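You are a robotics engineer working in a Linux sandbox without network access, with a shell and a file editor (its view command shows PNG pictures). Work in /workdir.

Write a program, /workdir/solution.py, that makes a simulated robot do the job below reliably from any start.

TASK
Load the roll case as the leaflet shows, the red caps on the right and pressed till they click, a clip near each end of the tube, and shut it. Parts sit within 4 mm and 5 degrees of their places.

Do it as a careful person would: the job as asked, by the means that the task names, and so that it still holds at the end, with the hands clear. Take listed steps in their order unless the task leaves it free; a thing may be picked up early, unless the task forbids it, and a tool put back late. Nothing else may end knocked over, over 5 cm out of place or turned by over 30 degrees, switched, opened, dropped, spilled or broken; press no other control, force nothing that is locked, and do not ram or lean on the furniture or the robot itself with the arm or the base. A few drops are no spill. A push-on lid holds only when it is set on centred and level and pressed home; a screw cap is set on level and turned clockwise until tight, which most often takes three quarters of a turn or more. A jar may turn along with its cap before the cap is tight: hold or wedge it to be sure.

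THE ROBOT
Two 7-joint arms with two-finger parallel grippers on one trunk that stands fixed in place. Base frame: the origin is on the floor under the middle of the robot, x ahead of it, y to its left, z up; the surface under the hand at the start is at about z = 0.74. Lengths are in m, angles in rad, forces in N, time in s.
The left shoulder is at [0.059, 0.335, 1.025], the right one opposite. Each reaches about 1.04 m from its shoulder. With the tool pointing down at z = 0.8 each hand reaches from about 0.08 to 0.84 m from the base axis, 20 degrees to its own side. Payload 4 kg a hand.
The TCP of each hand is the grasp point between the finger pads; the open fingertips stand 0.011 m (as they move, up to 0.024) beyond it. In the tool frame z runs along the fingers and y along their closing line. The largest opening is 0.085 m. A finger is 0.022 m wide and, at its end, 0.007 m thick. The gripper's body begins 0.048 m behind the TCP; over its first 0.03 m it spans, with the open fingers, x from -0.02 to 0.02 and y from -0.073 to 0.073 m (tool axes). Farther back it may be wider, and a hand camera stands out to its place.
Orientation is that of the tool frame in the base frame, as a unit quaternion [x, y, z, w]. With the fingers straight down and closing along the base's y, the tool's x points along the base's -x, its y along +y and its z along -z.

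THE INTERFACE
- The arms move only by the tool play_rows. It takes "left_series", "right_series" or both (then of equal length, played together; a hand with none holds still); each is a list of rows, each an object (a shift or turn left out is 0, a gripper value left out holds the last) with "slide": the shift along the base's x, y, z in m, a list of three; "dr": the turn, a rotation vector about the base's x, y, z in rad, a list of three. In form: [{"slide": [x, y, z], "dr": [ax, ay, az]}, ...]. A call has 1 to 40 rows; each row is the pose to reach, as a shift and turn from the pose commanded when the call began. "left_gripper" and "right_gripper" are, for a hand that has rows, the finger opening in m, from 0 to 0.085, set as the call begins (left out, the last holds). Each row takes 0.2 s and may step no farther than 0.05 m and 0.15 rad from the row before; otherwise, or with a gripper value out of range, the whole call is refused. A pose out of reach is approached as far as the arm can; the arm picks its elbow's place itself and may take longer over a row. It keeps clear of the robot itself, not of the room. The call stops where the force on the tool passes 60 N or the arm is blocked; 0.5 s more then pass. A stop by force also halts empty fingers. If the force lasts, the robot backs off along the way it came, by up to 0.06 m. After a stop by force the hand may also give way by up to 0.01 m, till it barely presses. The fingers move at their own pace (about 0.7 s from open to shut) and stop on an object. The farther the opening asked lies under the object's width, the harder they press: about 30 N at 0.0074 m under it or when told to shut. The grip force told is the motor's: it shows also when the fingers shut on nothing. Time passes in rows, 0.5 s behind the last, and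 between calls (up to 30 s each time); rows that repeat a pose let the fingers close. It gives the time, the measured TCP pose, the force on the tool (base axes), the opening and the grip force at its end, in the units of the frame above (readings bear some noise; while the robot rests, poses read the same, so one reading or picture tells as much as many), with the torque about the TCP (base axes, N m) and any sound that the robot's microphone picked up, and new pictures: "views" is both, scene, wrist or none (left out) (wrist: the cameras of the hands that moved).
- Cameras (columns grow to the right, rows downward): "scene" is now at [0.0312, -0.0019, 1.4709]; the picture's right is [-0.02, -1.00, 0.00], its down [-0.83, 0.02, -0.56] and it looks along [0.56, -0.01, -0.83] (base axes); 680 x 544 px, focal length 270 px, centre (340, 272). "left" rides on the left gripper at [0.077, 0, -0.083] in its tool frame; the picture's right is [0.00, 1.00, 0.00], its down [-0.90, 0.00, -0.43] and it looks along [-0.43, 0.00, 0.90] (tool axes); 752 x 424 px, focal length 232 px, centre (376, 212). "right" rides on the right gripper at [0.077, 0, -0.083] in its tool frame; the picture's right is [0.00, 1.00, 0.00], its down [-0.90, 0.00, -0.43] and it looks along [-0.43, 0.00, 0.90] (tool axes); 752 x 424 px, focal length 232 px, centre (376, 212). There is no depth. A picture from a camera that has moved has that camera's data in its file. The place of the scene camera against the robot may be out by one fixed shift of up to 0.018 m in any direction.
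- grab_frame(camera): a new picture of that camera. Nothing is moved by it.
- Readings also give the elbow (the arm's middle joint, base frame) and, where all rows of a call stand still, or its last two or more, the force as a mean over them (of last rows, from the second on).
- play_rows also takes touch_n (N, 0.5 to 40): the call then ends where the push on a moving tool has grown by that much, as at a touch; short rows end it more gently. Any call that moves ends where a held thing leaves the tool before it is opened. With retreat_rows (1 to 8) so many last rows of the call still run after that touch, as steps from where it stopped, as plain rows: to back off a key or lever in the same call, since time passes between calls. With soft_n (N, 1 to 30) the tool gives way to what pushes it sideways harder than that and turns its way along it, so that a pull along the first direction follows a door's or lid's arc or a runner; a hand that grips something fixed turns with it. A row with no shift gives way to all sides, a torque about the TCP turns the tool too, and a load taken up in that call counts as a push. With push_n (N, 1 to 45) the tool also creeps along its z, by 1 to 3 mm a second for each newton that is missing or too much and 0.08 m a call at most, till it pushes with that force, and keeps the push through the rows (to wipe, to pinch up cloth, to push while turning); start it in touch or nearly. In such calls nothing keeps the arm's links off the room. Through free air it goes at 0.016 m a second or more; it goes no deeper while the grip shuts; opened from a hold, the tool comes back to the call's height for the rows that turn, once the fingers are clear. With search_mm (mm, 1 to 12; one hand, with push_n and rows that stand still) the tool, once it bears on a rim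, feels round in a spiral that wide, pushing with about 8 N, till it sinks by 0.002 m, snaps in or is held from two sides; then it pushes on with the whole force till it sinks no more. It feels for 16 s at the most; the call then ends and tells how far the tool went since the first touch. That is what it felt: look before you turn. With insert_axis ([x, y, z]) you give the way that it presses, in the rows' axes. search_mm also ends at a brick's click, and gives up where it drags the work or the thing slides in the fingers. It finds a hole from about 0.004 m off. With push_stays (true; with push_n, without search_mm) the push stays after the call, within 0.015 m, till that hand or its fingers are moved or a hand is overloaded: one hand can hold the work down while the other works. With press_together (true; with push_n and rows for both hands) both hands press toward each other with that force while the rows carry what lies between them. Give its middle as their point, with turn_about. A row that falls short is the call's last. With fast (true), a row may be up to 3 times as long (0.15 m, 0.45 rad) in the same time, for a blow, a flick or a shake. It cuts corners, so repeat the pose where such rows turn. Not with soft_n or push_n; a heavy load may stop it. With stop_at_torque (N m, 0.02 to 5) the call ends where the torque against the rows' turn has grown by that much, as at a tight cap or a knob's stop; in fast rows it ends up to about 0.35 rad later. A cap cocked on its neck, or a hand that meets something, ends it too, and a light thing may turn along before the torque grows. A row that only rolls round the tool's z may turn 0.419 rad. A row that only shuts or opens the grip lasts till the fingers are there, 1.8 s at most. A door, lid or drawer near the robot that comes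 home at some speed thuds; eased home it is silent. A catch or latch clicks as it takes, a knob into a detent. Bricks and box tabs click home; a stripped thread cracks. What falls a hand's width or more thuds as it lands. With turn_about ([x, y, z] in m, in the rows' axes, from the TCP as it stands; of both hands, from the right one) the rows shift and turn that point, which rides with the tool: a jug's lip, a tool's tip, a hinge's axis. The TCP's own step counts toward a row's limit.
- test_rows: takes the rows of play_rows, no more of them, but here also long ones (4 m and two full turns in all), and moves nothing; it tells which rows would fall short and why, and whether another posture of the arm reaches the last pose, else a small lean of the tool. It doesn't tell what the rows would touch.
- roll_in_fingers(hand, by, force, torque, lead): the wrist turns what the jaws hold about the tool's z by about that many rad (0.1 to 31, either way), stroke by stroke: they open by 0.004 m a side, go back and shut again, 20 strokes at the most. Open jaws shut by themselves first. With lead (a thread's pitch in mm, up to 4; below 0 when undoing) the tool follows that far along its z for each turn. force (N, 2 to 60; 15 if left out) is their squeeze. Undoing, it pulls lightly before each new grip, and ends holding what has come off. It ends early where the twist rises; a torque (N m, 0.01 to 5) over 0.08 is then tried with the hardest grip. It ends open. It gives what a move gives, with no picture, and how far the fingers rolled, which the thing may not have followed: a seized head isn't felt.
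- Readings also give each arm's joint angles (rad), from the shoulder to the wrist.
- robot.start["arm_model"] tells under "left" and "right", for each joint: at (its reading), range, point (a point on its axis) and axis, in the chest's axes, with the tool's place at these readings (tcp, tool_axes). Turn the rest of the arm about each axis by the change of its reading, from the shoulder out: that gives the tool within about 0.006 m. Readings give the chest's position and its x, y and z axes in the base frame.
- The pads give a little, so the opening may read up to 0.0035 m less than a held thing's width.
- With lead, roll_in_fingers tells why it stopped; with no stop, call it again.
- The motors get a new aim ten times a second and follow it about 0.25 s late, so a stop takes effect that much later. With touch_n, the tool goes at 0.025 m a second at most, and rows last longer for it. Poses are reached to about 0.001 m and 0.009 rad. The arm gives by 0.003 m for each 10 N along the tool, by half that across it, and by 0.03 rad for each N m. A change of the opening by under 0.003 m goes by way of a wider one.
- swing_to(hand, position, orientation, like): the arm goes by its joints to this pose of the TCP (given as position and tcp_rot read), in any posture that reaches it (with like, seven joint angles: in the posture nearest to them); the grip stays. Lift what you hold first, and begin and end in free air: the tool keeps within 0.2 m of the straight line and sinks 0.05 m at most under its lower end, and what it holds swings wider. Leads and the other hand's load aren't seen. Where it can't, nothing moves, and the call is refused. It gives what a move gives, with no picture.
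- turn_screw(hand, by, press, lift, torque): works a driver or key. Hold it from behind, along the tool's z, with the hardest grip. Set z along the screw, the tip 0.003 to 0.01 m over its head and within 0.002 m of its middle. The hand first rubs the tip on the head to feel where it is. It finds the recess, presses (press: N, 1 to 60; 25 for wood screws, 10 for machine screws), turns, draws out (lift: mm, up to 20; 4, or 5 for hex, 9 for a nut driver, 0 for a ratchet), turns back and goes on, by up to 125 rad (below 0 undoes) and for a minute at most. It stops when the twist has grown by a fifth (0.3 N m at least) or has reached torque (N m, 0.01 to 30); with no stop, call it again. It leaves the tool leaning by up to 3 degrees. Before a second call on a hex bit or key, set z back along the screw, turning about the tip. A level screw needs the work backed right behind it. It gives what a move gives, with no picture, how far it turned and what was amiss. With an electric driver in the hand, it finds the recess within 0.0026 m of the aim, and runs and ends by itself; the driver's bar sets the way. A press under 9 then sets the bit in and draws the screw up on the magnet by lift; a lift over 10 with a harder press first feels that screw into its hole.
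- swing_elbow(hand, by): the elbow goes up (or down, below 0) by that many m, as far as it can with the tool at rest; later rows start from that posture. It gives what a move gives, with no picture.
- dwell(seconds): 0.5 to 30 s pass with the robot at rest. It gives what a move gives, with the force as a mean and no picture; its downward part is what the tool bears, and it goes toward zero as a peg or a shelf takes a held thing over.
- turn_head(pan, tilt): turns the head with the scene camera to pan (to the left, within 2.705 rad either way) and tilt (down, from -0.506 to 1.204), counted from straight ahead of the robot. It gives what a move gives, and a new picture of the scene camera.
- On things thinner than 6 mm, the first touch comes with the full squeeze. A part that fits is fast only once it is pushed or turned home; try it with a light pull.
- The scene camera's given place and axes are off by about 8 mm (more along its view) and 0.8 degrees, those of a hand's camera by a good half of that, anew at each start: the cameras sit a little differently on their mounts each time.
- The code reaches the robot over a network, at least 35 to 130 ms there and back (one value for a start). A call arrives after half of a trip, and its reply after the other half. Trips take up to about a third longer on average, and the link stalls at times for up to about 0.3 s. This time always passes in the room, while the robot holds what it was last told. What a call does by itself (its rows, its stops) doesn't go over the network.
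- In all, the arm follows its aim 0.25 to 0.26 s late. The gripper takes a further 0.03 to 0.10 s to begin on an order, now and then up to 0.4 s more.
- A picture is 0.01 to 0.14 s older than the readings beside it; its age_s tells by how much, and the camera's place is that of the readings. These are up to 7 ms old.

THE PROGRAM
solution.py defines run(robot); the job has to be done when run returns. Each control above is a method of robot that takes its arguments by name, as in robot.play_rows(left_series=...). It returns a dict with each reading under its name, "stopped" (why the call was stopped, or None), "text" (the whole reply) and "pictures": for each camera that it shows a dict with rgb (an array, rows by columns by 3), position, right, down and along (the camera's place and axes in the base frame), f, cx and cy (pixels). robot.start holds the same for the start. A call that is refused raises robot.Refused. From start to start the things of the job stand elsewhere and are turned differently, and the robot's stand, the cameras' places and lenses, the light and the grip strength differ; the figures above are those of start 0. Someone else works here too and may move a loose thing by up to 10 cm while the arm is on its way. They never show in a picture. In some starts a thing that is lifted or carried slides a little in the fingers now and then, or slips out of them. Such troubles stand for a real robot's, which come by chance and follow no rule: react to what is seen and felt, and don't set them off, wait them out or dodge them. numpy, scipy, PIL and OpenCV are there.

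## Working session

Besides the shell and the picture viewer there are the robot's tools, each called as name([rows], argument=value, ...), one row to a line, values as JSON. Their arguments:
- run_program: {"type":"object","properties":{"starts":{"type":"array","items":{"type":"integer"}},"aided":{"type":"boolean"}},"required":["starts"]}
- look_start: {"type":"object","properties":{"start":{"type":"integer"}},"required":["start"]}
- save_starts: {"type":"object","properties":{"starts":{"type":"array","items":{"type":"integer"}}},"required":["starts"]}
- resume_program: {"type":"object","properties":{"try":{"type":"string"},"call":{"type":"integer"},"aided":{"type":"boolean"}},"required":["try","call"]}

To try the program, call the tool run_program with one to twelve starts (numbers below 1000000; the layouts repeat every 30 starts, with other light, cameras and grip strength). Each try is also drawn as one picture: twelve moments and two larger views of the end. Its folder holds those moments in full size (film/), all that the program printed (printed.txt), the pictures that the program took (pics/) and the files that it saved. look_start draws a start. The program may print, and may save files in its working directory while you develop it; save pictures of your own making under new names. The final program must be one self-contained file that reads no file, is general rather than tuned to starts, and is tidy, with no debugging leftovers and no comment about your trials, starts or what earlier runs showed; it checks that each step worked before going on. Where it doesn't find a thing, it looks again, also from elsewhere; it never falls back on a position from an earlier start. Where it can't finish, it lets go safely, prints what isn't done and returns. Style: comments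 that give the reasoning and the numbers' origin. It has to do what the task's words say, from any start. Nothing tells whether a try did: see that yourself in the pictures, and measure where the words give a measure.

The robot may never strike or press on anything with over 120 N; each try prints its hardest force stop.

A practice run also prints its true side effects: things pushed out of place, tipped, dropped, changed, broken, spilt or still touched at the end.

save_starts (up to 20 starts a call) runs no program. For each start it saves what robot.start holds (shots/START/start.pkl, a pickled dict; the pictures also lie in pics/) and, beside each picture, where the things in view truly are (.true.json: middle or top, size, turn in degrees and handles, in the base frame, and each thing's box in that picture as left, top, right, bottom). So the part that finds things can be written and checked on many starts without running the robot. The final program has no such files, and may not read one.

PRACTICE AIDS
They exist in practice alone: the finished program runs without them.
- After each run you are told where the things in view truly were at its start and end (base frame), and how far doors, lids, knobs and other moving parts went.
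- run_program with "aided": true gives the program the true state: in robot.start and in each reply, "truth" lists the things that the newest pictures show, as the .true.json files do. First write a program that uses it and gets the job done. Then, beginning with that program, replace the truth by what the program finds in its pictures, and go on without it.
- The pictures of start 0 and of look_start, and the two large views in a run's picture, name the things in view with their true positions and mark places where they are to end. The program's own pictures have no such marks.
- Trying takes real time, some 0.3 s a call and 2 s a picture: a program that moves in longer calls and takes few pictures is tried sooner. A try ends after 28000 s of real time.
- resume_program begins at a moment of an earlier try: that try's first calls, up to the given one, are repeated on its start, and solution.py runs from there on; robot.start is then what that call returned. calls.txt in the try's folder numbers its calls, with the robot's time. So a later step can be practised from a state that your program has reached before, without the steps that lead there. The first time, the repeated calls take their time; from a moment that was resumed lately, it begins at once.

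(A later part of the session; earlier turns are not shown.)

```bash
cd /workdir; cat src/e_job.py
```

```text
# ---------------------------------------------------------------- the job

class Job:
    def __init__(self, robot):
        reading = dict(robot.start)
        self.left, self.right = Hand(robot, "left", reading), Hand(robot, "right", reading)
        self.sight = Sight(robot, self.left, self.right)
        self.troubles = (Trouble, robot.Refused)
        self.done = False                   # the present step has let go of its part: no repeating it
        self.roll = self.tube = None        # as they sit in the right hand
        self.tried = []                     # grasps of caps and clips; a second try takes another
        self.lid_down = False

    @property
    def case(self):
        return self.sight.case

    def in_case(self, x, y, z, axis, lean, depth):
        """Tool pose across the case's y axis, with the point `depth` beyond the TCP at x, y, z."""
        return placing(Z * depth, self.case.at(x, y, z), across(axis * self.case.R[:, 1], axis * -lean))

    # ------------------------------------------------------------ picking up

    def take(self, hand, part, pose, opening, confirm=True):
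        """Close on a part from the hover in front of it. A slight early touch is put up with."""
        hand.go(pose.back(30), grip=opening)
        hand.settle()
        if confirm:
            self.sight.confirm(hand, part)
        if not hand.go(pose, touch=4):
            short = norm(hand.pose.p - pose.p)
            hand.go(hand.aim.back(2))
            if short > 9:
                raise Trouble(f"the fingers met something above the {part.kind.name}")
        hand.grip(0)
        if abs(hand.gap - part.kind.width) > 3.5:
            hand.grip(opening)
            raise Trouble(f"the fingers missed the {part.kind.name}")
        return part.gripped(hand.pose)

    def pick_rod(self, hand, kind):
        """Pick a roll or the tube at its middle, a spindle next to its head. Gives it in tool axes."""
        finder, part = self.sight.rod(kind)
        if finder is not hand:
            finder.park()
        depth = 11 if kind.width > 20 else 15
        shift = 37 - kind.length / 2 if kind is SPINDLE else 0     # between the head and the tray's rest
        grasps = [placing(Z * depth, part.p + part.axis * shift, across(axis, lean))
                  for lean in (0, 12, -12, 24, -24, 32, -32, 40, -40)
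                  for axis in ([part.axis] if kind is SPINDLE else [part.toward(-X).axis, part.toward(X).axis])]
        hover, pose = hand.choose([pose.back(130), pose] for pose in grasps if hand.stretch(pose) < 215)
        hand.travel(hand.rise(), hover, grip=85)
        held = self.take(hand, part.toward(pose.R[:, 0]), pose, kind.width + (22 if kind.width > 20 else 13))
        hand.lift(hand.aim.back(30), hand.aim.back(30).moved(Z * 90))
        return held

    def pick_fitting(self, hand, kind):
        """Pick a cap or a clip where the fingers have most room. Gives it in tool axes.
        A cap is taken by a leaning hand, which then clears the table with the cap level; and near
        the pads' lower corners, which then stay above the tray's rim, 4 mm under the cap's middle.
        What lies flat is taken from one end, to be held much like what stands."""
        part, picture = self.sight.fitting(hand, kind)
        others = [other for sort in (CAP, CLIP) for other in spot_fittings(picture, sort, part.p, 70)
                  if other.score > 0.09 and norm(other.p - part.p) > 15]
        opening, best_lean = kind.width + 11, 0
        if abs(part.axis[2]) < 0.5:
            best_lean = 50
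            grasps = [placing(vec(-4, 0, FINGER - 5), part.p, across(part.axis * way) @ spin(Y * lean))
                      for way in (1, -1) for lean in (50, 35, 20)]
        else:
            grasps = [placing(vec(6, 0, FINGER + 0.5) if kind is CAP else Z * (FINGER - 3), part.p,
                              spin(Z * yaw * hand.sign) @ spin(Y * -lean) @ DOWN)
                      for yaw in range(-20, 290, 10) for lean in ((22,) if kind is CAP else (0, 15))]

        def cost(pose):
            lean_and_yaw = hand.split(pose.R)
            likeness = [pose.R[:, 1] @ other.R[:, 1] for other in self.tried if norm(pose.at(0, 0, FINGER) - other.at(0, 0, FINGER)) < 20]
            return (max(clutter(picture, part, pose), 0.05) * 500 + max(0, 6 - finger_room(others, pose, opening)) * 20
                    + sum(140 + 70 * like for like in likeness if abs(like) > 0.9) + max(0, hand.stretch(pose) - 170) / 2
                    + abs(lean_and_yaw[3] * hand.sign - 90) / 25 + abs(norm(lean_and_yaw[:3]) - best_lean))

        grasps = sorted((pose for pose in grasps if self.sight.clear_of_case(pose, opening)), key=cost)
        hover, pose = hand.choose([pose.back(90), pose] for pose in grasps)
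        hand.travel(hover)
        self.tried.append(pose)
        held = self.take(hand, part, pose, opening)
        hand.lift(hand.aim.moved(Z * 90))
        return held.toward(Z + X)

    # ------------------------------------------------------------ rolls and spindles

    def show(self, held):
        """The left hand holds a rod before the lid, for the right camera to see how it sits.
        The rod's end is kept near the robot's middle, where the right arm has room to look."""
        end = np.clip(-85 - self.case.p[1], -90, 40)
        pose = carrying(held, self.case.at(15, end + held.kind.length / 2, 170), -self.case.R[:, 1], 0)
        if held.kind is SPINDLE:            # its tip is swung clear of the lid before it is carried over
            turned = self.left.drawn_in(Pose(self.left.aim.p, pose.R))
            self.left.travel(turned, pose.moved(-70 * self.case.R[:, 0]))
        self.left.travel(pose)
        held, _ = self.sight.held_rod(self.left, self.right, held)
        self.right.park()
        return held

    def lay_roll(self, kind, x):
        hand = self.left
        held = self.show(self.pick_rod(hand, kind))
        # No finger fits between the back roll and the back wall: that roll is set on the
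        # front slope of its cradle by a leaning hand, and rolls home.
        x, z, lean = (x - 10, CRADLE_Z + 6, 35) if x > 50 else (x, CRADLE_Z, 15)

        def above(height):
            return carrying(held, self.case.at(x, 0, z + height), -self.case.R[:, 1], lean)

        hand.travel(above(70))
        hand.settle()
        hand.go(above(-1), touch=3)
        if norm(hand.pose.p - above(0).p) > 7:
            raise Trouble(f"the {kind.name} did not go down into its cradle")
        self.sight.check_case()
        hand.grip(kind.width + 8)
        self.done, self.sight.empty = True, False
        hand.go(hand.aim.back(70))
        hand.park()

    def roll_at(self, x, y, z):
        """The pose in which the right hand has the roll of lane x at this place."""
        return carrying(self.roll, self.case.at(x, y, z), self.case.R[:, 1], -self.roll_lean(x))

    @staticmethod
    def roll_lean(x):
        """At the back, the far finger has to pass over the back wall."""
        return 52 if x > 50 else 25

    def lift_roll(self, kind, x):
        """The right hand lifts a roll till the bottom of its core is level with the slots' bottoms."""
        hand, (roll, _) = self.right, self.sight.laid(kind, x, CRADLE_Z)
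        pose = self.in_case(x - 1, -35, CRADLE_Z, 1, self.roll_lean(x), 16)
        hand.travel(pose.back(80), grip=46)
        self.roll = Part(kind, vec(self.take(hand, roll, pose, 46, confirm=False).p[0], 0, 16), X)
        hand.go(self.roll_at(x, 0, 55), step=10)
        hand.settle()

    def thread_spindle(self, kind, x):
        """A spindle that does not go in has mostly sagged in the fingers, and is looked at again."""
        held = self.pick_rod(self.left, SPINDLE)
        for _ in range(4):
            held = self.show(held)
            if self.feed_spindle(held, kind, x):
                return
            self.withdraw(self.right)
        raise Trouble("the spindle did not slide through the roll")

    def feed_spindle(self, held, kind, x):
        """Feed a spindle through the left slot into the roll, as far as the fingers can take it."""
        left = self.left

        def feed(depth, lean):
            # The core leaves 8 mm of play. It is used to keep the head high and near at first,
            # clear of the roll tray and the leaflet's stand.
            slope = min(5, math.degrees(5.5 / max(depth, 1)))
            axis = self.case.R @ spin(Z * slope * (x > 50) * 0.8) @ spin(X * slope) @ -Y
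            return carrying(held, self.case.at(x, WALL, 57) + axis * (depth - SPINDLE.length / 2), axis, lean)

        depths = (12, 30, 60, 90, 140, 220, held.end()[0] - 20)
        way = left.choose([feed(-10, lean).moved(Z * 60 - X * 20), feed(-10, lean)] + [feed(d, lean) for d in depths]
                          for lean in ((25, 35, 15) if x > 50 else (15, 25, 0)))
        left.travel(way[0])
        self.sight.check_case()
        self.lift_roll(kind, x)
        left.go(way[1])
        left.settle(about=held.end(), within=1.5)
        if not left.go(*way[2:], touch=8):
            left.go(*(pose for pose in way[:1:-1] if (pose.p - left.aim.p) @ self.case.R[:, 1] > 0), way[1], way[0])
            return False
        left.grip(28)
        self.done = True
        left.go(left.aim.back(45))
        return True

    def behind_head(self, x, gap, z):
        """The nearly shut left fingers, their edge this gap behind the head of a spindle at home."""
        return self.in_case(x, WALL + HEAD + 11 + gap, z, -1, max(0, x / 4), 18)

    def push_spindle(self, kind, x):
        """Push the spindle's tip out through the right slot, and let the roll down."""
        left, right = self.left, self.right
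        if not right.trail:
            self.lift_roll(kind, x)
            left.travel(self.behind_head(x, 57, 190), grip=8)
        left.go(self.behind_head(x, 57, 95), self.behind_head(x, 57, 59), grip=8)
        for shift in round_about(2.5, self.case.R[:, 0], Z):
            right.go(self.roll_at(x, 0, 55).moved(shift))
            if left.go(self.behind_head(x, 16, 56), self.behind_head(x, 3, 50), touch=8):
                break
            left.go(self.behind_head(x, 40, 58))
        else:
            raise Trouble("the spindle did not pass the right wall")
        # Pressing the cap on will push the spindle, and the roll with it, some 2 mm to the left.
        right.go(self.roll_at(x, -1.5, CRADLE_Z + 1.5), step=6)
        left.go(self.behind_head(x, -2, 47), touch=3)
        left.go(left.aim.moved(self.case.R[:, 1] * 10), left.rise())
        right.grip(46)
        self.done = True
        right.go(right.aim.back(80))
        right.park()
        left.park()

    def trim(self, what, measure, mend):
        """Shift parts along the case, the worst first, till all are well within the 4 mm allowed.
        A look is good to 1 mm. Work on one part may jog the others, so all are measured each time."""
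        for limit in (1.6, 1.6, 1.6, 2, 2, 2.5, 3):
            place, off = max(measure(), key=lambda entry: abs(entry[1]))
            if abs(off) < limit:
                return self.right.park()
            mend(place, off)
        raise Trouble(f"the {what} do not stay in their places")

    def centre_rolls(self):
        """No finger fits round the back roll now, so the fingertips ride on a roll's shoulders and drag it."""
        hand = self.right

        def measure():
            return [(x, self.case.local(self.sight.laid(kind, x, CRADLE_Z + 1)[0].p)[1]) for kind, x in LANES]

        def drag(x, off):
            pose = self.in_case(x, -35, CRADLE_Z + 1, 1, 22, FINGER + 12)
            hand.travel(pose.back(40), grip=28)
            hand.go(pose.back(8))
            hand.go(pose.back(-6), touch=3)
            hand.go(hand.aim.back(-1))      # some 3 N more, for the pads to hold
            hand.go(hand.aim.moved(self.case.R[:, 1] * -off), step=1.5)
            hand.grip(36)
            hand.go(hand.aim.back(40))

        self.trim("rolls", measure, drag)

    # ------------------------------------------------------------ caps

    def press_cap(self, x):
        """The left fingers back the spindle's head, or the press would slide the whole case."""
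        left, right = self.left, self.right
        held = self.pick_fitting(right, CAP)
        axis = self.case.R[:, 1]

        def cap_at(short, lean):
            return carrying(held, self.case.at(x, -WALL - 11 - short, SLOT_Z), axis, lean)

        way = right.choose([cap_at(70, lean).moved(Z * 110), cap_at(28, lean).moved(Z * 60), cap_at(24, lean), cap_at(-4, lean)]
                           for lean in (0, -15, -30, 15))
        right.travel(*way[:2])
        self.sight.check_case()
        right.go(way[2])
        left.travel(self.behind_head(x, 14, 190), grip=8)
        left.go(self.behind_head(x, 14, 47))
        left.go(self.behind_head(x, -2, 47), touch=2.5)
        right.settle(about=held.p)
        right.heard = ""
        for shift in round_about(3, Z, self.case.R[:, 0]):
            right.go(way[2].moved(shift))
            right.go(way[3].moved(shift), touch=14)
            for _ in range(3):
                if "snap" not in right.heard and norm(right.force) < 20:
                    right.go(right.aim.moved(axis * 2.5), hold=1)
            # Without the snap, only a cap that stands a light pull is on.
            if "snap" in right.heard or self.stands_pull(right, way[2].moved(shift)):
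                break
        else:
            raise Trouble("the cap did not click")
        left.go(left.aim.moved(axis * 15))
        right.grip(36)
        self.done = True
        right.go(right.aim.back(50))
        left.park()
        right.park()

    def stands_pull(self, hand, goal):
        """Ease off the push, then pull with less than the 8 N at which the case slides."""
        hand.go(hand.pose.moved(unit(goal.p - hand.pose.p) * 3))
        return not hand.go(goal, touch=5)

    # ------------------------------------------------------------ the tube and its clips

    def hold_out(self, side, aside=0):
        """The right hand holds one end of the tube out to the left: near the robot's middle and
        some 0.5 m ahead, where both arms have room. Gives the tube, its axis toward that end."""
        x, y = np.clip(480 - self.case.p[0], -110, 20), np.clip(-140 - self.case.p[1], -190, -110)
        z = 190 - 0.3 * x                   # seen from the front, it then has the plain lid behind it
        self.right.travel(carrying(self.tube, self.case.at(x, y - aside, z), self.case.R[:, 1] * side, 0))
        return self.tube.out_of(self.right.pose).toward(Y)

    def has_clip(self, side):
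        """Look at one end of the tube, and at how the tube sits in the fingers."""
        self.hold_out(side)
        self.tube, picture = self.sight.held_rod(self.right, self.left, self.tube)
        self.left.park()
        return bears_clip(picture, self.tube.out_of(self.right.pose).toward(Y))

    def fit_clip(self, side):
        left = self.left
        self.hold_out(side, 190)            # out there it turns clear of the lid
        if self.has_clip(side):
            return
        self.hold_out(side, 190)
        clip = self.pick_fitting(left, CLIP)
        left.park()
        for shift in round_about(1.8, Z, self.case.R[:, 0]):
            if self.slide_clip_on(clip, self.hold_out(side), shift):
                break
            self.has_clip(side)             # the touch may have turned the tube in the fingers
        else:
            raise Trouble("the clip did not go on")
        if not self.has_clip(side):
            raise Trouble("the clip is not on the tube")

    def slide_clip_on(self, clip, tube, shift):
        """The clip meets the tube's end at 170 mm from its middle, and slides on with under 2 N
        or not at all. Tells whether it did; if not, the left hand still holds it."""
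        left = self.left

        def clip_at(y, lean):
            return carrying(clip, tube.p + tube.axis * y + shift, -tube.axis, lean)

        way = left.choose([clip_at(240, lean).moved(Z * 40), clip_at(186, lean), clip_at(158, lean), clip_at(CLIP_Y, lean)]
                          for lean in (0, 30, -30, 50, -50))
        left.travel(*way[:2])
        left.settle(about=clip.p, within=0.6)
        slid = left.go(way[2], touch=4, step=5) and left.go(way[3], touch=7)
        if slid:
            left.settle(about=clip.p)
            left.grip(34)
        left.go(left.aim.moved(tube.axis * ((way[1].p - left.aim.p) @ tube.axis + 15)), step=20)
        left.park()
        return slid

    def fit_tube(self):
        self.tube = self.pick_rod(self.right, TUBE)
        for side in (-1, 1):
            self.attempt(self.fit_clip, side, hands=[self.left])
        for y in (0, 2, -2, 0, 4, -4):      # it has 2 mm of play at each end
            if self.lay_tube(y):
                return
            self.has_clip(1)                # an end that met the rim has turned it in the fingers
        raise Trouble("the tube did not go down into its pockets")

    def lay_tube(self, y):
        """The pockets are hardly wider than the tube, which often comes to rest on their lead-ins,
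        up to 12 mm high, and rolls in when it is let go. With an end on the rim it is as high,
        and stays so: the fingertips feel for that, and take it up again."""
        hand = self.right

        def above(height):
            return carrying(self.tube, self.case.at(POCKET_X, y, POCKET_Z + height), self.case.R[:, 1], 0)

        hand.travel(above(60))
        self.sight.check_case()
        hand.go(above(28))
        hand.settle()
        if hand.go(above(-12), touch=3) or not -5 < hand.pose.p[2] - above(0).p[2] < 14:
            hand.go(above(60))
            return False
        hand.grip(24)
        top = self.in_case(POCKET_X, 0, POCKET_Z + TUBE.width / 2, 1, 0, FINGER)
        hand.go(top.back(25))
        hand.grip(5)
        hand.go(top.back(-8), touch=3, step=3)
        high = hand.pose.p[2] - top.p[2]
        hand.go(top.back(25))
        self.done = abs(high) < 5
        if self.done:
            hand.go(top.back(80))
        else:
            pose = self.in_case(POCKET_X, 0, POCKET_Z + high, 1, 0, 15)
            self.tube = self.take(hand, Part(TUBE, pose.at(0, 0, 15), pose.R[:, 0]), pose, 27, confirm=False)
            hand.lift(pose.back(30), pose.back(70))
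        return self.done

    def place_clips(self):
        """The clips can still be slid along the tube where it lies."""
        hand = self.right

        def measure():
            tube, picture = self.sight.laid(TUBE, POCKET_X, POCKET_Z)
            places = [place + self.case.local(tube.p)[1] for place in clip_places(picture, tube)]
            if not places or min(places) > -30 or max(places) < 30:
                raise Trouble("a clip is not seen on the tube")
            return [(CLIP_Y, max(places) - CLIP_Y), (-CLIP_Y, min(places) + CLIP_Y)]

        def slide(y, off):
            pose = self.in_case(POCKET_X, y + off, POCKET_Z, 1, 0, 18)
            hand.travel(pose.back(70), grip=32)
            self.take(hand, Part(CLIP, pose.at(0, 0, 18), pose.R[:, 0]), pose, 32, confirm=False)
            hand.go(hand.aim.moved(self.case.R[:, 1] * -off), step=3)
            hand.grip(32)
            hand.go(hand.aim.back(70))

        self.trim("clips", measure, slide)

    # ------------------------------------------------------------ the lid

    def swing_lid(self):
        """The lid's edge rides loosely between the fingers: the far one pushes it on till it
        sinks by its own weight, the near one lets it down."""
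        def edge(hand, y, angle, offset, reach=15):
            lean = 32 + 16 * (1 - angle / LID_OPEN)
            point = HINGE + Y * y + spin(Y * angle) @ (-X * LID)
            pose = self.in_case(*point, -hand.sign, lean, 22 - reach)
            return pose.moved(self.case.R @ spin(Y * -lean) @ X * offset)

        def way(hand, y):
            arc = ((112, -12), (104, -21), (96, -21), (88, -21), (75, -19), (60, -14), (45, 0), (30, 16), (15, 16), (6, 16), (1, 16))
            return ([edge(hand, y, 112, -12, -45)] + [edge(hand, y, *spot) for spot in arc]
                    + [edge(hand, y, 0, 16, -25)])

        hand, y = min(((hand, y) for hand in (self.left, self.right) for y in range(-120, 121, 30)),
                      key=lambda c: max(c[0].stretch(pose) for pose in way(*c)) + abs(c[1]) / 5)
        poses = way(hand, y)
        hand.grip(45)
        hand.travel(poses[0])
        self.sight.check_case()
        hand.go(poses[1], touch=4)
        self.sight.lid_touched = True
        hand.go(*poses[2:-3], step=12)
        hand.go(*poses[-3:], step=5)
        hand.park()

    def shut_lid(self):
        def clicked():
            return "click" in self.left.heard + self.right.heard

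        self.left.heard = self.right.heard = ""
        if not self.lid_down:
            self.swing_lid()
        if not clicked():
            hand, pose = self.right, self.in_case(-95, 0, RIM + 4, 1, 10, FINGER)      # over the catch
            hand.travel(pose.moved(Z * 130), grip=8)
            self.lid_down = not hand.go(pose.moved(Z * -4), touch=20)
            hand.park()
        if not clicked():
            raise Trouble("the lid did not click shut")

    # ------------------------------------------------------------ the whole

    def withdraw(self, hand):
        """Put back what a hand holds, the way it came, and take the hand aside."""
        way, hand.trail = hand.trail[::-1], []
        try:
            if way and hand.gap > 5:
                hand.go(*way[:-2], step=48)
                hand.go(*way[-2:], touch=4)
        except self.troubles:               # the way back is barred: set it down where it is
            hand.go(hand.aim.moved(Z * (TABLE + FINGER - hand.aim.p[2])), touch=4)
        hand.grip(min(85, hand.gap + 9))
        if hand.aim.p[2] < TABLE + 150:
            hand.go(hand.aim.back(50))
        hand.park()

    def attempt(self, step, *arguments, hands=()):
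        """Try a step up to four times. Each try finds its parts anew."""
        for tries_left in (3, 2, 1, 0):
            self.done = False
            try:
                if self.left.parked and self.right.parked:
                    self.sight.follow_case()
                return step(*arguments)
            except self.troubles as trouble:
                print(trouble)
                for hand in hands or sorted((self.right, self.left), key=lambda hand: bool(hand.trail)):
                    self.withdraw(hand)     # an empty hand first: it may be in the other's way back
                if self.done:
                    return None
                if not tries_left:
                    raise

    def run(self):
        plan = [("find the case", self.sight.survey)]
        for kind, x in LANES:
            plan += [(f"lay the {kind.name} in", self.lay_roll, kind, x), ("thread its spindle", self.thread_spindle, kind, x),
                     ("push it home", self.push_spindle, kind, x)]
        plan += [(f"cap the spindle of the {kind.name}", self.press_cap, x) for kind, x in LANES]
        plan += [("put the clips on the tube and lay it in", self.fit_tube), ("set the clips' places", self.place_clips),
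                 ("centre the rolls", self.centre_rolls), ("shut the lid", self.shut_lid)]
        try:
            self.left.park()
            self.right.park()
            while plan:
                self.attempt(*plan[0][1:])
                del plan[0]
        except self.troubles:
            print("Not done: " + "; ".join(entry[0] for entry in plan))


def run(robot):
    Job(robot).run()
```

```bash
cd /workdir; cat src/z_dev.py; cat dev/brief.sh dev/final.py dev/lib.py dev/m.py dev/ed.py
```

```text
# ======== development only
import pickle, builtins, sys, traceback
LOGF = open('log.txt', 'w')
ST = {'n': 0, 'all': [], 'job': None}
np.set_printoptions(precision=1, suppress=True, linewidth=200)
def print(*a):
    builtins.print('!!', *a, file=LOGF, flush=True); builtins.print(*a)
def log(*a):
    builtins.print(*a, file=LOGF, flush=True)
def tparts(kind):
    out = []
    for t in ST['all']:
        if t['name'] == kind.name:
            a = spin(Z * (t['yaw'] + 90)) @ spin(Y * (t['tilt'] - 90)) @ X
            out.append(Part(kind, 1000 * np.array(t['centre']), a if kind.length > 100 or t['tilt'] > 45 else -Z))
    return out
def err(part):
    c = tparts(part.kind)
    return (part.p - min(c, key=lambda q: norm(q.p - part.p)).p) if c else np.full(3, np.nan)
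class Spy:
    def __init__(self, robot):
        self.r, self.start, self.Refused, self.calls = robot, robot.start, robot.Refused, 0
    def __getattr__(self, name):
        def call(**k):
            self.calls += 1
            try:
                reply = getattr(self.r, name)(**k)
            except self.Refused as e:
                log('REFUSED', name, str(e)[:200]); raise
            job = ST['job']
            if reply.get('truth'): ST['all'] = reply['truth']
            if name in ('grab_frame', 'turn_head'):
                cam = k.get('camera', 'scene'); ST['n'] += 1
                f = sys._getframe(1); names = []
                while f and len(names) < 5: names.append(f.f_code.co_name); f = f.f_back
                tag = [n for n in names if n not in ('look', 'view', 'overviews', 'case_moved')][0].replace('_', '')
                p = dict(reply['pictures'][cam]); p.update(truth=reply.get('truth') or [], cam=cam, tag=tag, case=job.case and (job.case.p, job.case.R),
                    tools={h.side: (h.pose.p, h.pose.R, h.gap) for h in (job.left, job.right)}, head_error=job.sight.head_error,
                    mount={'left': job.left.mount, 'right': job.right.mount, 'scene': np.zeros(6)}[cam])
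                pickle.dump(p, open(f"p{ST['n']:03d}_{cam}_{tag}.pkl", 'wb')); log(f"  pic {ST['n']} {cam} {tag}")
            elif name == 'test_rows':
                for s in ('left', 'right'):
                    if reply.get(s + " hand would fall short"): log('   test', s, reply[s + " hand would fall short"][:140])
            else:
                s = k.get('hand') or ('left' if 'left_series' in k else 'right'); hand = getattr(job, s)
                P = Pose(1000 * np.array(reply[s + '_position']), Rotation.from_quat(reply[s + '_tcp_rot']).as_matrix())
                ex = [l[:150] for l in reply['text'].split('\n') if not l.startswith(('time_s', 'left_', 'right_', 'chest', 'head pan')) and 'joints allow' not in l]
                near = ''
                if hand.trail and reply.get('truth'):
                    c = [(norm((P.local(1000 * np.array(t['centre'])) - [0, 0, 15]) * [0.1, 1, 1]), i, t) for i, t in enumerate(reply['truth']) if 'tray' not in t['name'] and 'case' not in t['name']]
                    if c: t = min(c)[2]; near = f" HOLD {t['name'][-8:]} {P.local(1000 * np.array(t['centre']))} t{t['tilt']}"
                log(f"{s[0]} #{self.calls} {name if name != 'play_rows' else ''} {reply['time_s']:.1f} {P.p.round()} F{reply[s + '_ft_force']} g{1000 * reply[s + '_finger_gap']:.1f} q{np.round(reply[s + '_joint angles'], 1).tolist()} s{Hand(self.r, s, reply).swivel()[0]:.0f}{near}", *ex)
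            return reply
        return call
def wrap(cls, name, after=None, before=False):
    old = getattr(cls, name)
    def new(self, *a, **k):
        if before: log('STEP', name, *[getattr(x, 'name', getattr(x, 'side', x)) for x in a], '#', ST['spy'].calls)
        r = old(self, *a, **k)
        if after: after(self, r, *a)
        return r
    new.__name__ = name
    setattr(cls, name, new)
def a_survey(s, r):
    t = [t for t in ST['all'] if t['name'] == 'roll case']
    log('SEE case', s.case.p, round(heading(s.case.R[:, 0]), 2), t and (t[0]['centre'], t[0]['yaw'] + 90), s.left.mount, s.right.mount, s.head_error)
wrap(Sight, 'survey', a_survey)
def tclips(t): return [round(float((c.p - t.p) @ t.axis), 1) for c in tparts(CLIP) if norm(np.cross(c.p - t.p, t.axis)) < 8]
_clip_places, _bears_clip = clip_places, bears_clip
def clip_places(p, t):
    r = _clip_places(p, t); log('SEE clips', np.round(r, 1), 'true', tclips(t)); return r
def bears_clip(p, t):
    r = _bears_clip(p, t); log('SEE bears', r, 'true', tclips(t)); return r
_fit_case = fit_case
def fit_case(p, g, reach, turn, marks=None):
    r = _fit_case(p, g, reach, turn, marks); log('SEE fitcase', reach, g.local(r[0].p)[:2], round(heading((g.R.T @ r[0].R)[:, 0]), 2), round(float(r[1]), 3)); return r
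wrap(Sight, 'rod', lambda s, r, kind: log('SEE rod', kind.name, r[1].p, 'err', err(r[1]), round(r[1].score, 1)))
wrap(Sight, 'held_rod', lambda s, r, h, o, held: log('SEE held', held.kind.name, held.p, r[0].p, 'tilt', round(math.degrees(r[0].axis[2]), 1), 'err', err(r[0].out_of(h.pose)) @ h.pose.R))
wrap(Sight, 'laid', lambda s, r, kind, x, z: log('SEE laid', kind.name, s.case.local(r[0].p), 'err', err(r[0]) @ s.case.R, round(r[0].score, 1)))
wrap(Sight, 'fitting', lambda s, r, h, kind: log('SEE fitting', kind.name, r[0].p, r[0].axis, 'err', err(r[0]), round(r[0].score, 2)))
for n in ('lay_roll', 'thread_spindle', 'push_spindle', 'press_cap', 'centre_rolls', 'fit_tube', 'fit_clip', 'lay_tube', 'place_clips', 'shut_lid', 'withdraw'):
    wrap(Job, n, before=True)
_init = Job.__init__
def init(self, robot):
    _init(self, robot); ST['job'] = self
Job.__init__ = init
_run = run
def run(robot):
    ST['spy'] = Spy(robot)
    try:
        _run(ST['spy'])
    except Exception:
        print(traceback.format_exc()[-700:])
    for k in (PAPER, FOIL, FILM, SPINDLE, CAP, TUBE, CLIP):
        if ST['all'] and ST['job'].case: log('AT', k.name, [ST['job'].case.local(q.p).round(1).tolist() for q in tparts(k)])
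#!/bin/bash
# brief.sh NNN [pattern] [width]
for d in /workdir/runs/$1_start*; do echo "== $d"; grep -hE "${2:-^!!|REFUSED|Error|heard: [^s]|left the|slid}" $d/log.txt | cut -c1-${3:-200}; done
import sys,glob,ast,re
for d in sorted(glob.glob(f'/workdir/runs/{sys.argv[1]}_start*')):
    A={}
    for l in open(d+'/log.txt'):
        if l.startswith('AT '): k,v=l[3:].split(' [',1); A[k]=ast.literal_eval('['+v)
    g=lambda k,c=1:[p[c] for p in sorted(A.get(k,[]))]
    print(d.split('_start')[1],'rolls',g('parchment roll')+g('aluminium foil roll')+g('clear film roll'),'spin',g('roll spindle'),'caps',g('spindle cap'),'tube',A.get('guide tube'),'clips',sorted(g('guide clip')))
import pickle,glob,sys,os,time
for f in ('a_base','b_parts','d1_picture','d2_case','d3_rods','d4_fittings','d5_sight'):
    if os.path.exists(f'/workdir/src/{f}.py'): exec(compile(open(f'/workdir/src/{f}.py').read(),f,'exec'))
from PIL import Image
Z6=np.zeros(6)
def ld(f): return pickle.load(open(f,'rb'))
def files(run,tag): return sorted(glob.glob(f'/workdir/runs/{run}/p*_{tag}.pkl'))
def tcase(truth):
    t=[t for t in truth if t['name']=='roll case'][0]
    return Pose(vec(1000*t['centre'][0],1000*t['centre'][1],TABLE),spin(Z*(t['yaw']+90)))
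def tparts(truth,kind):
    out=[]
    for t in truth:
        if t['name']==kind.name:
            a=spin(Z*(t['yaw']+90))@spin(Y*(t['tilt']-90))@X
            out.append(Part(kind,1000*np.array(t['centre']),a if kind.length>100 or t['tilt']>45 else -Z))
    return out
def shot0(s):
    import json
    p=ld(f'/workdir/shots/{s}/start.pkl')['pictures']['scene']; T={}
    for c in ('scene','left','right'):
        for t in json.load(open(f'/workdir/shots/{s}/pics/000_{c}.true.json'))['things']: T[(t['name'],tuple(t['centre']))]=t
    p['truth']=list(T.values()); return p
def show(ims,cols=1,sc=1,out='/workdir/dev/a.png'):
    ims=[np.clip(i,0,255).astype(np.uint8) for i in ims]
    ims=[cv2.resize(i if i.ndim==3 else np.dstack([i]*3),None,fx=sc,fy=sc,interpolation=cv2.INTER_CUBIC) for i in ims]
    w=max(i.shape[1] for i in ims)+2;h=max(i.shape[0] for i in ims)+2
    W=Image.new('RGB',(w*cols,h*((len(ims)+cols-1)//cols)))
    for k,i in enumerate(ims): W.paste(Image.fromarray(i),(w*(k%cols),h*(k//cols)))
    W.save(out)
np.set_printoptions(precision=2,suppress=True,linewidth=170)
_M={}
def mounts(run):
    if run not in _M:
        t=tcase(ld(files(run,'scene_survey')[0])['truth']); views=[]
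        for side in ('right','left'):
            v=[]
            for f in files(run,side+'_cal'):
                pic=Picture(ld(f),Z6)
                try: L=find_letters(pic,find_print(pic,t,30,4))
                except Trouble: continue
                if len(L)>=5: v.append((pic,L))
            views.append(v)
        c,m,e=adjust(t,views); _M[run]={'right':m[0],'left':m[1],'case':c,'scene':Z6}
    return _M[run]
def pic_of(f):
    p=ld(f); run=f.split('/')[-2]; pic=Picture(p,mounts(run)[p['cam']]); pic.truth=p['truth']; pic.cam=p['cam']
    pic.tools={k:Pose(v[0],v[1]) for k,v in p['tools'].items()}; pic.gaps={k:v[2] for k,v in p['tools'].items()}; pic.name=run[-1]+':'+f.split('/')[-1][1:4]; return pic
RUNS=['021_start0','020_start1']+[f'023_start{k}' for k in range(2,8)]
def npic(f):
    p=ld(f); pic=Picture(p,p['mount']); pic.truth=p['truth']; pic.cam=p['cam']; pic.case=p['case'] and Pose(*p['case'])
    if p['cam']=='scene': pic.correct(np.append(p['head_error']@pic.given.R,np.zeros(3)))
    pic.tools={k:Pose(v[0],v[1]) for k,v in p['tools'].items()}; pic.gaps={k:v[2] for k,v in p['tools'].items()}; pic.name=f.split('/')[-2].replace('_start','/')+':'+f.split('/')[-1][1:4]; return pic
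def pn(run,n): return npic(glob.glob(f'/workdir/runs/{run.replace("/","_start")}/p{n:03d}_*.pkl')[0])
import sys,pickle,glob
from PIL import Image
# m.py scale cols run:n[:crop] ...
sc,cols=float(sys.argv[1]),int(sys.argv[2]);ims=[]
for a in sys.argv[3:]:
    a=a.split(':');f=glob.glob(f'/workdir/runs/{a[0].replace("/","_start")}/p{int(a[1]):03d}_*.pkl')[0]
    im=Image.fromarray(pickle.load(open(f,'rb'))['rgb'])
    if len(a)>2: im=im.crop([int(v) for v in a[2].split(',')])
    ims.append(im.resize((int(im.width*sc),int(im.height*sc)),Image.LANCZOS))
w=max(i.width for i in ims);h=max(i.height for i in ims)
W=Image.new('RGB',(w*cols,h*((len(ims)+cols-1)//cols)))
for k,i in enumerate(ims): W.paste(i,(w*(k%cols),h*(k//cols)))
W.save('/workdir/dev/a.png')
def sub(f,a,b):
    f='/workdir/src/'+f+'.py'; s=open(f).read(); assert s.count(a)==1,(f,s.count(a),a); open(f,'w').write(s.replace(a,b))
def between(f,a,b,new):
    f='/workdir/src/'+f+'.py'; s=open(f).read(); assert s.count(a)==1,(f,s.count(a),a); i=s.index(a); j=s.index(b,i+1) if b else len(s); open(f,'w').write(s[:i]+new+s[j:])
```

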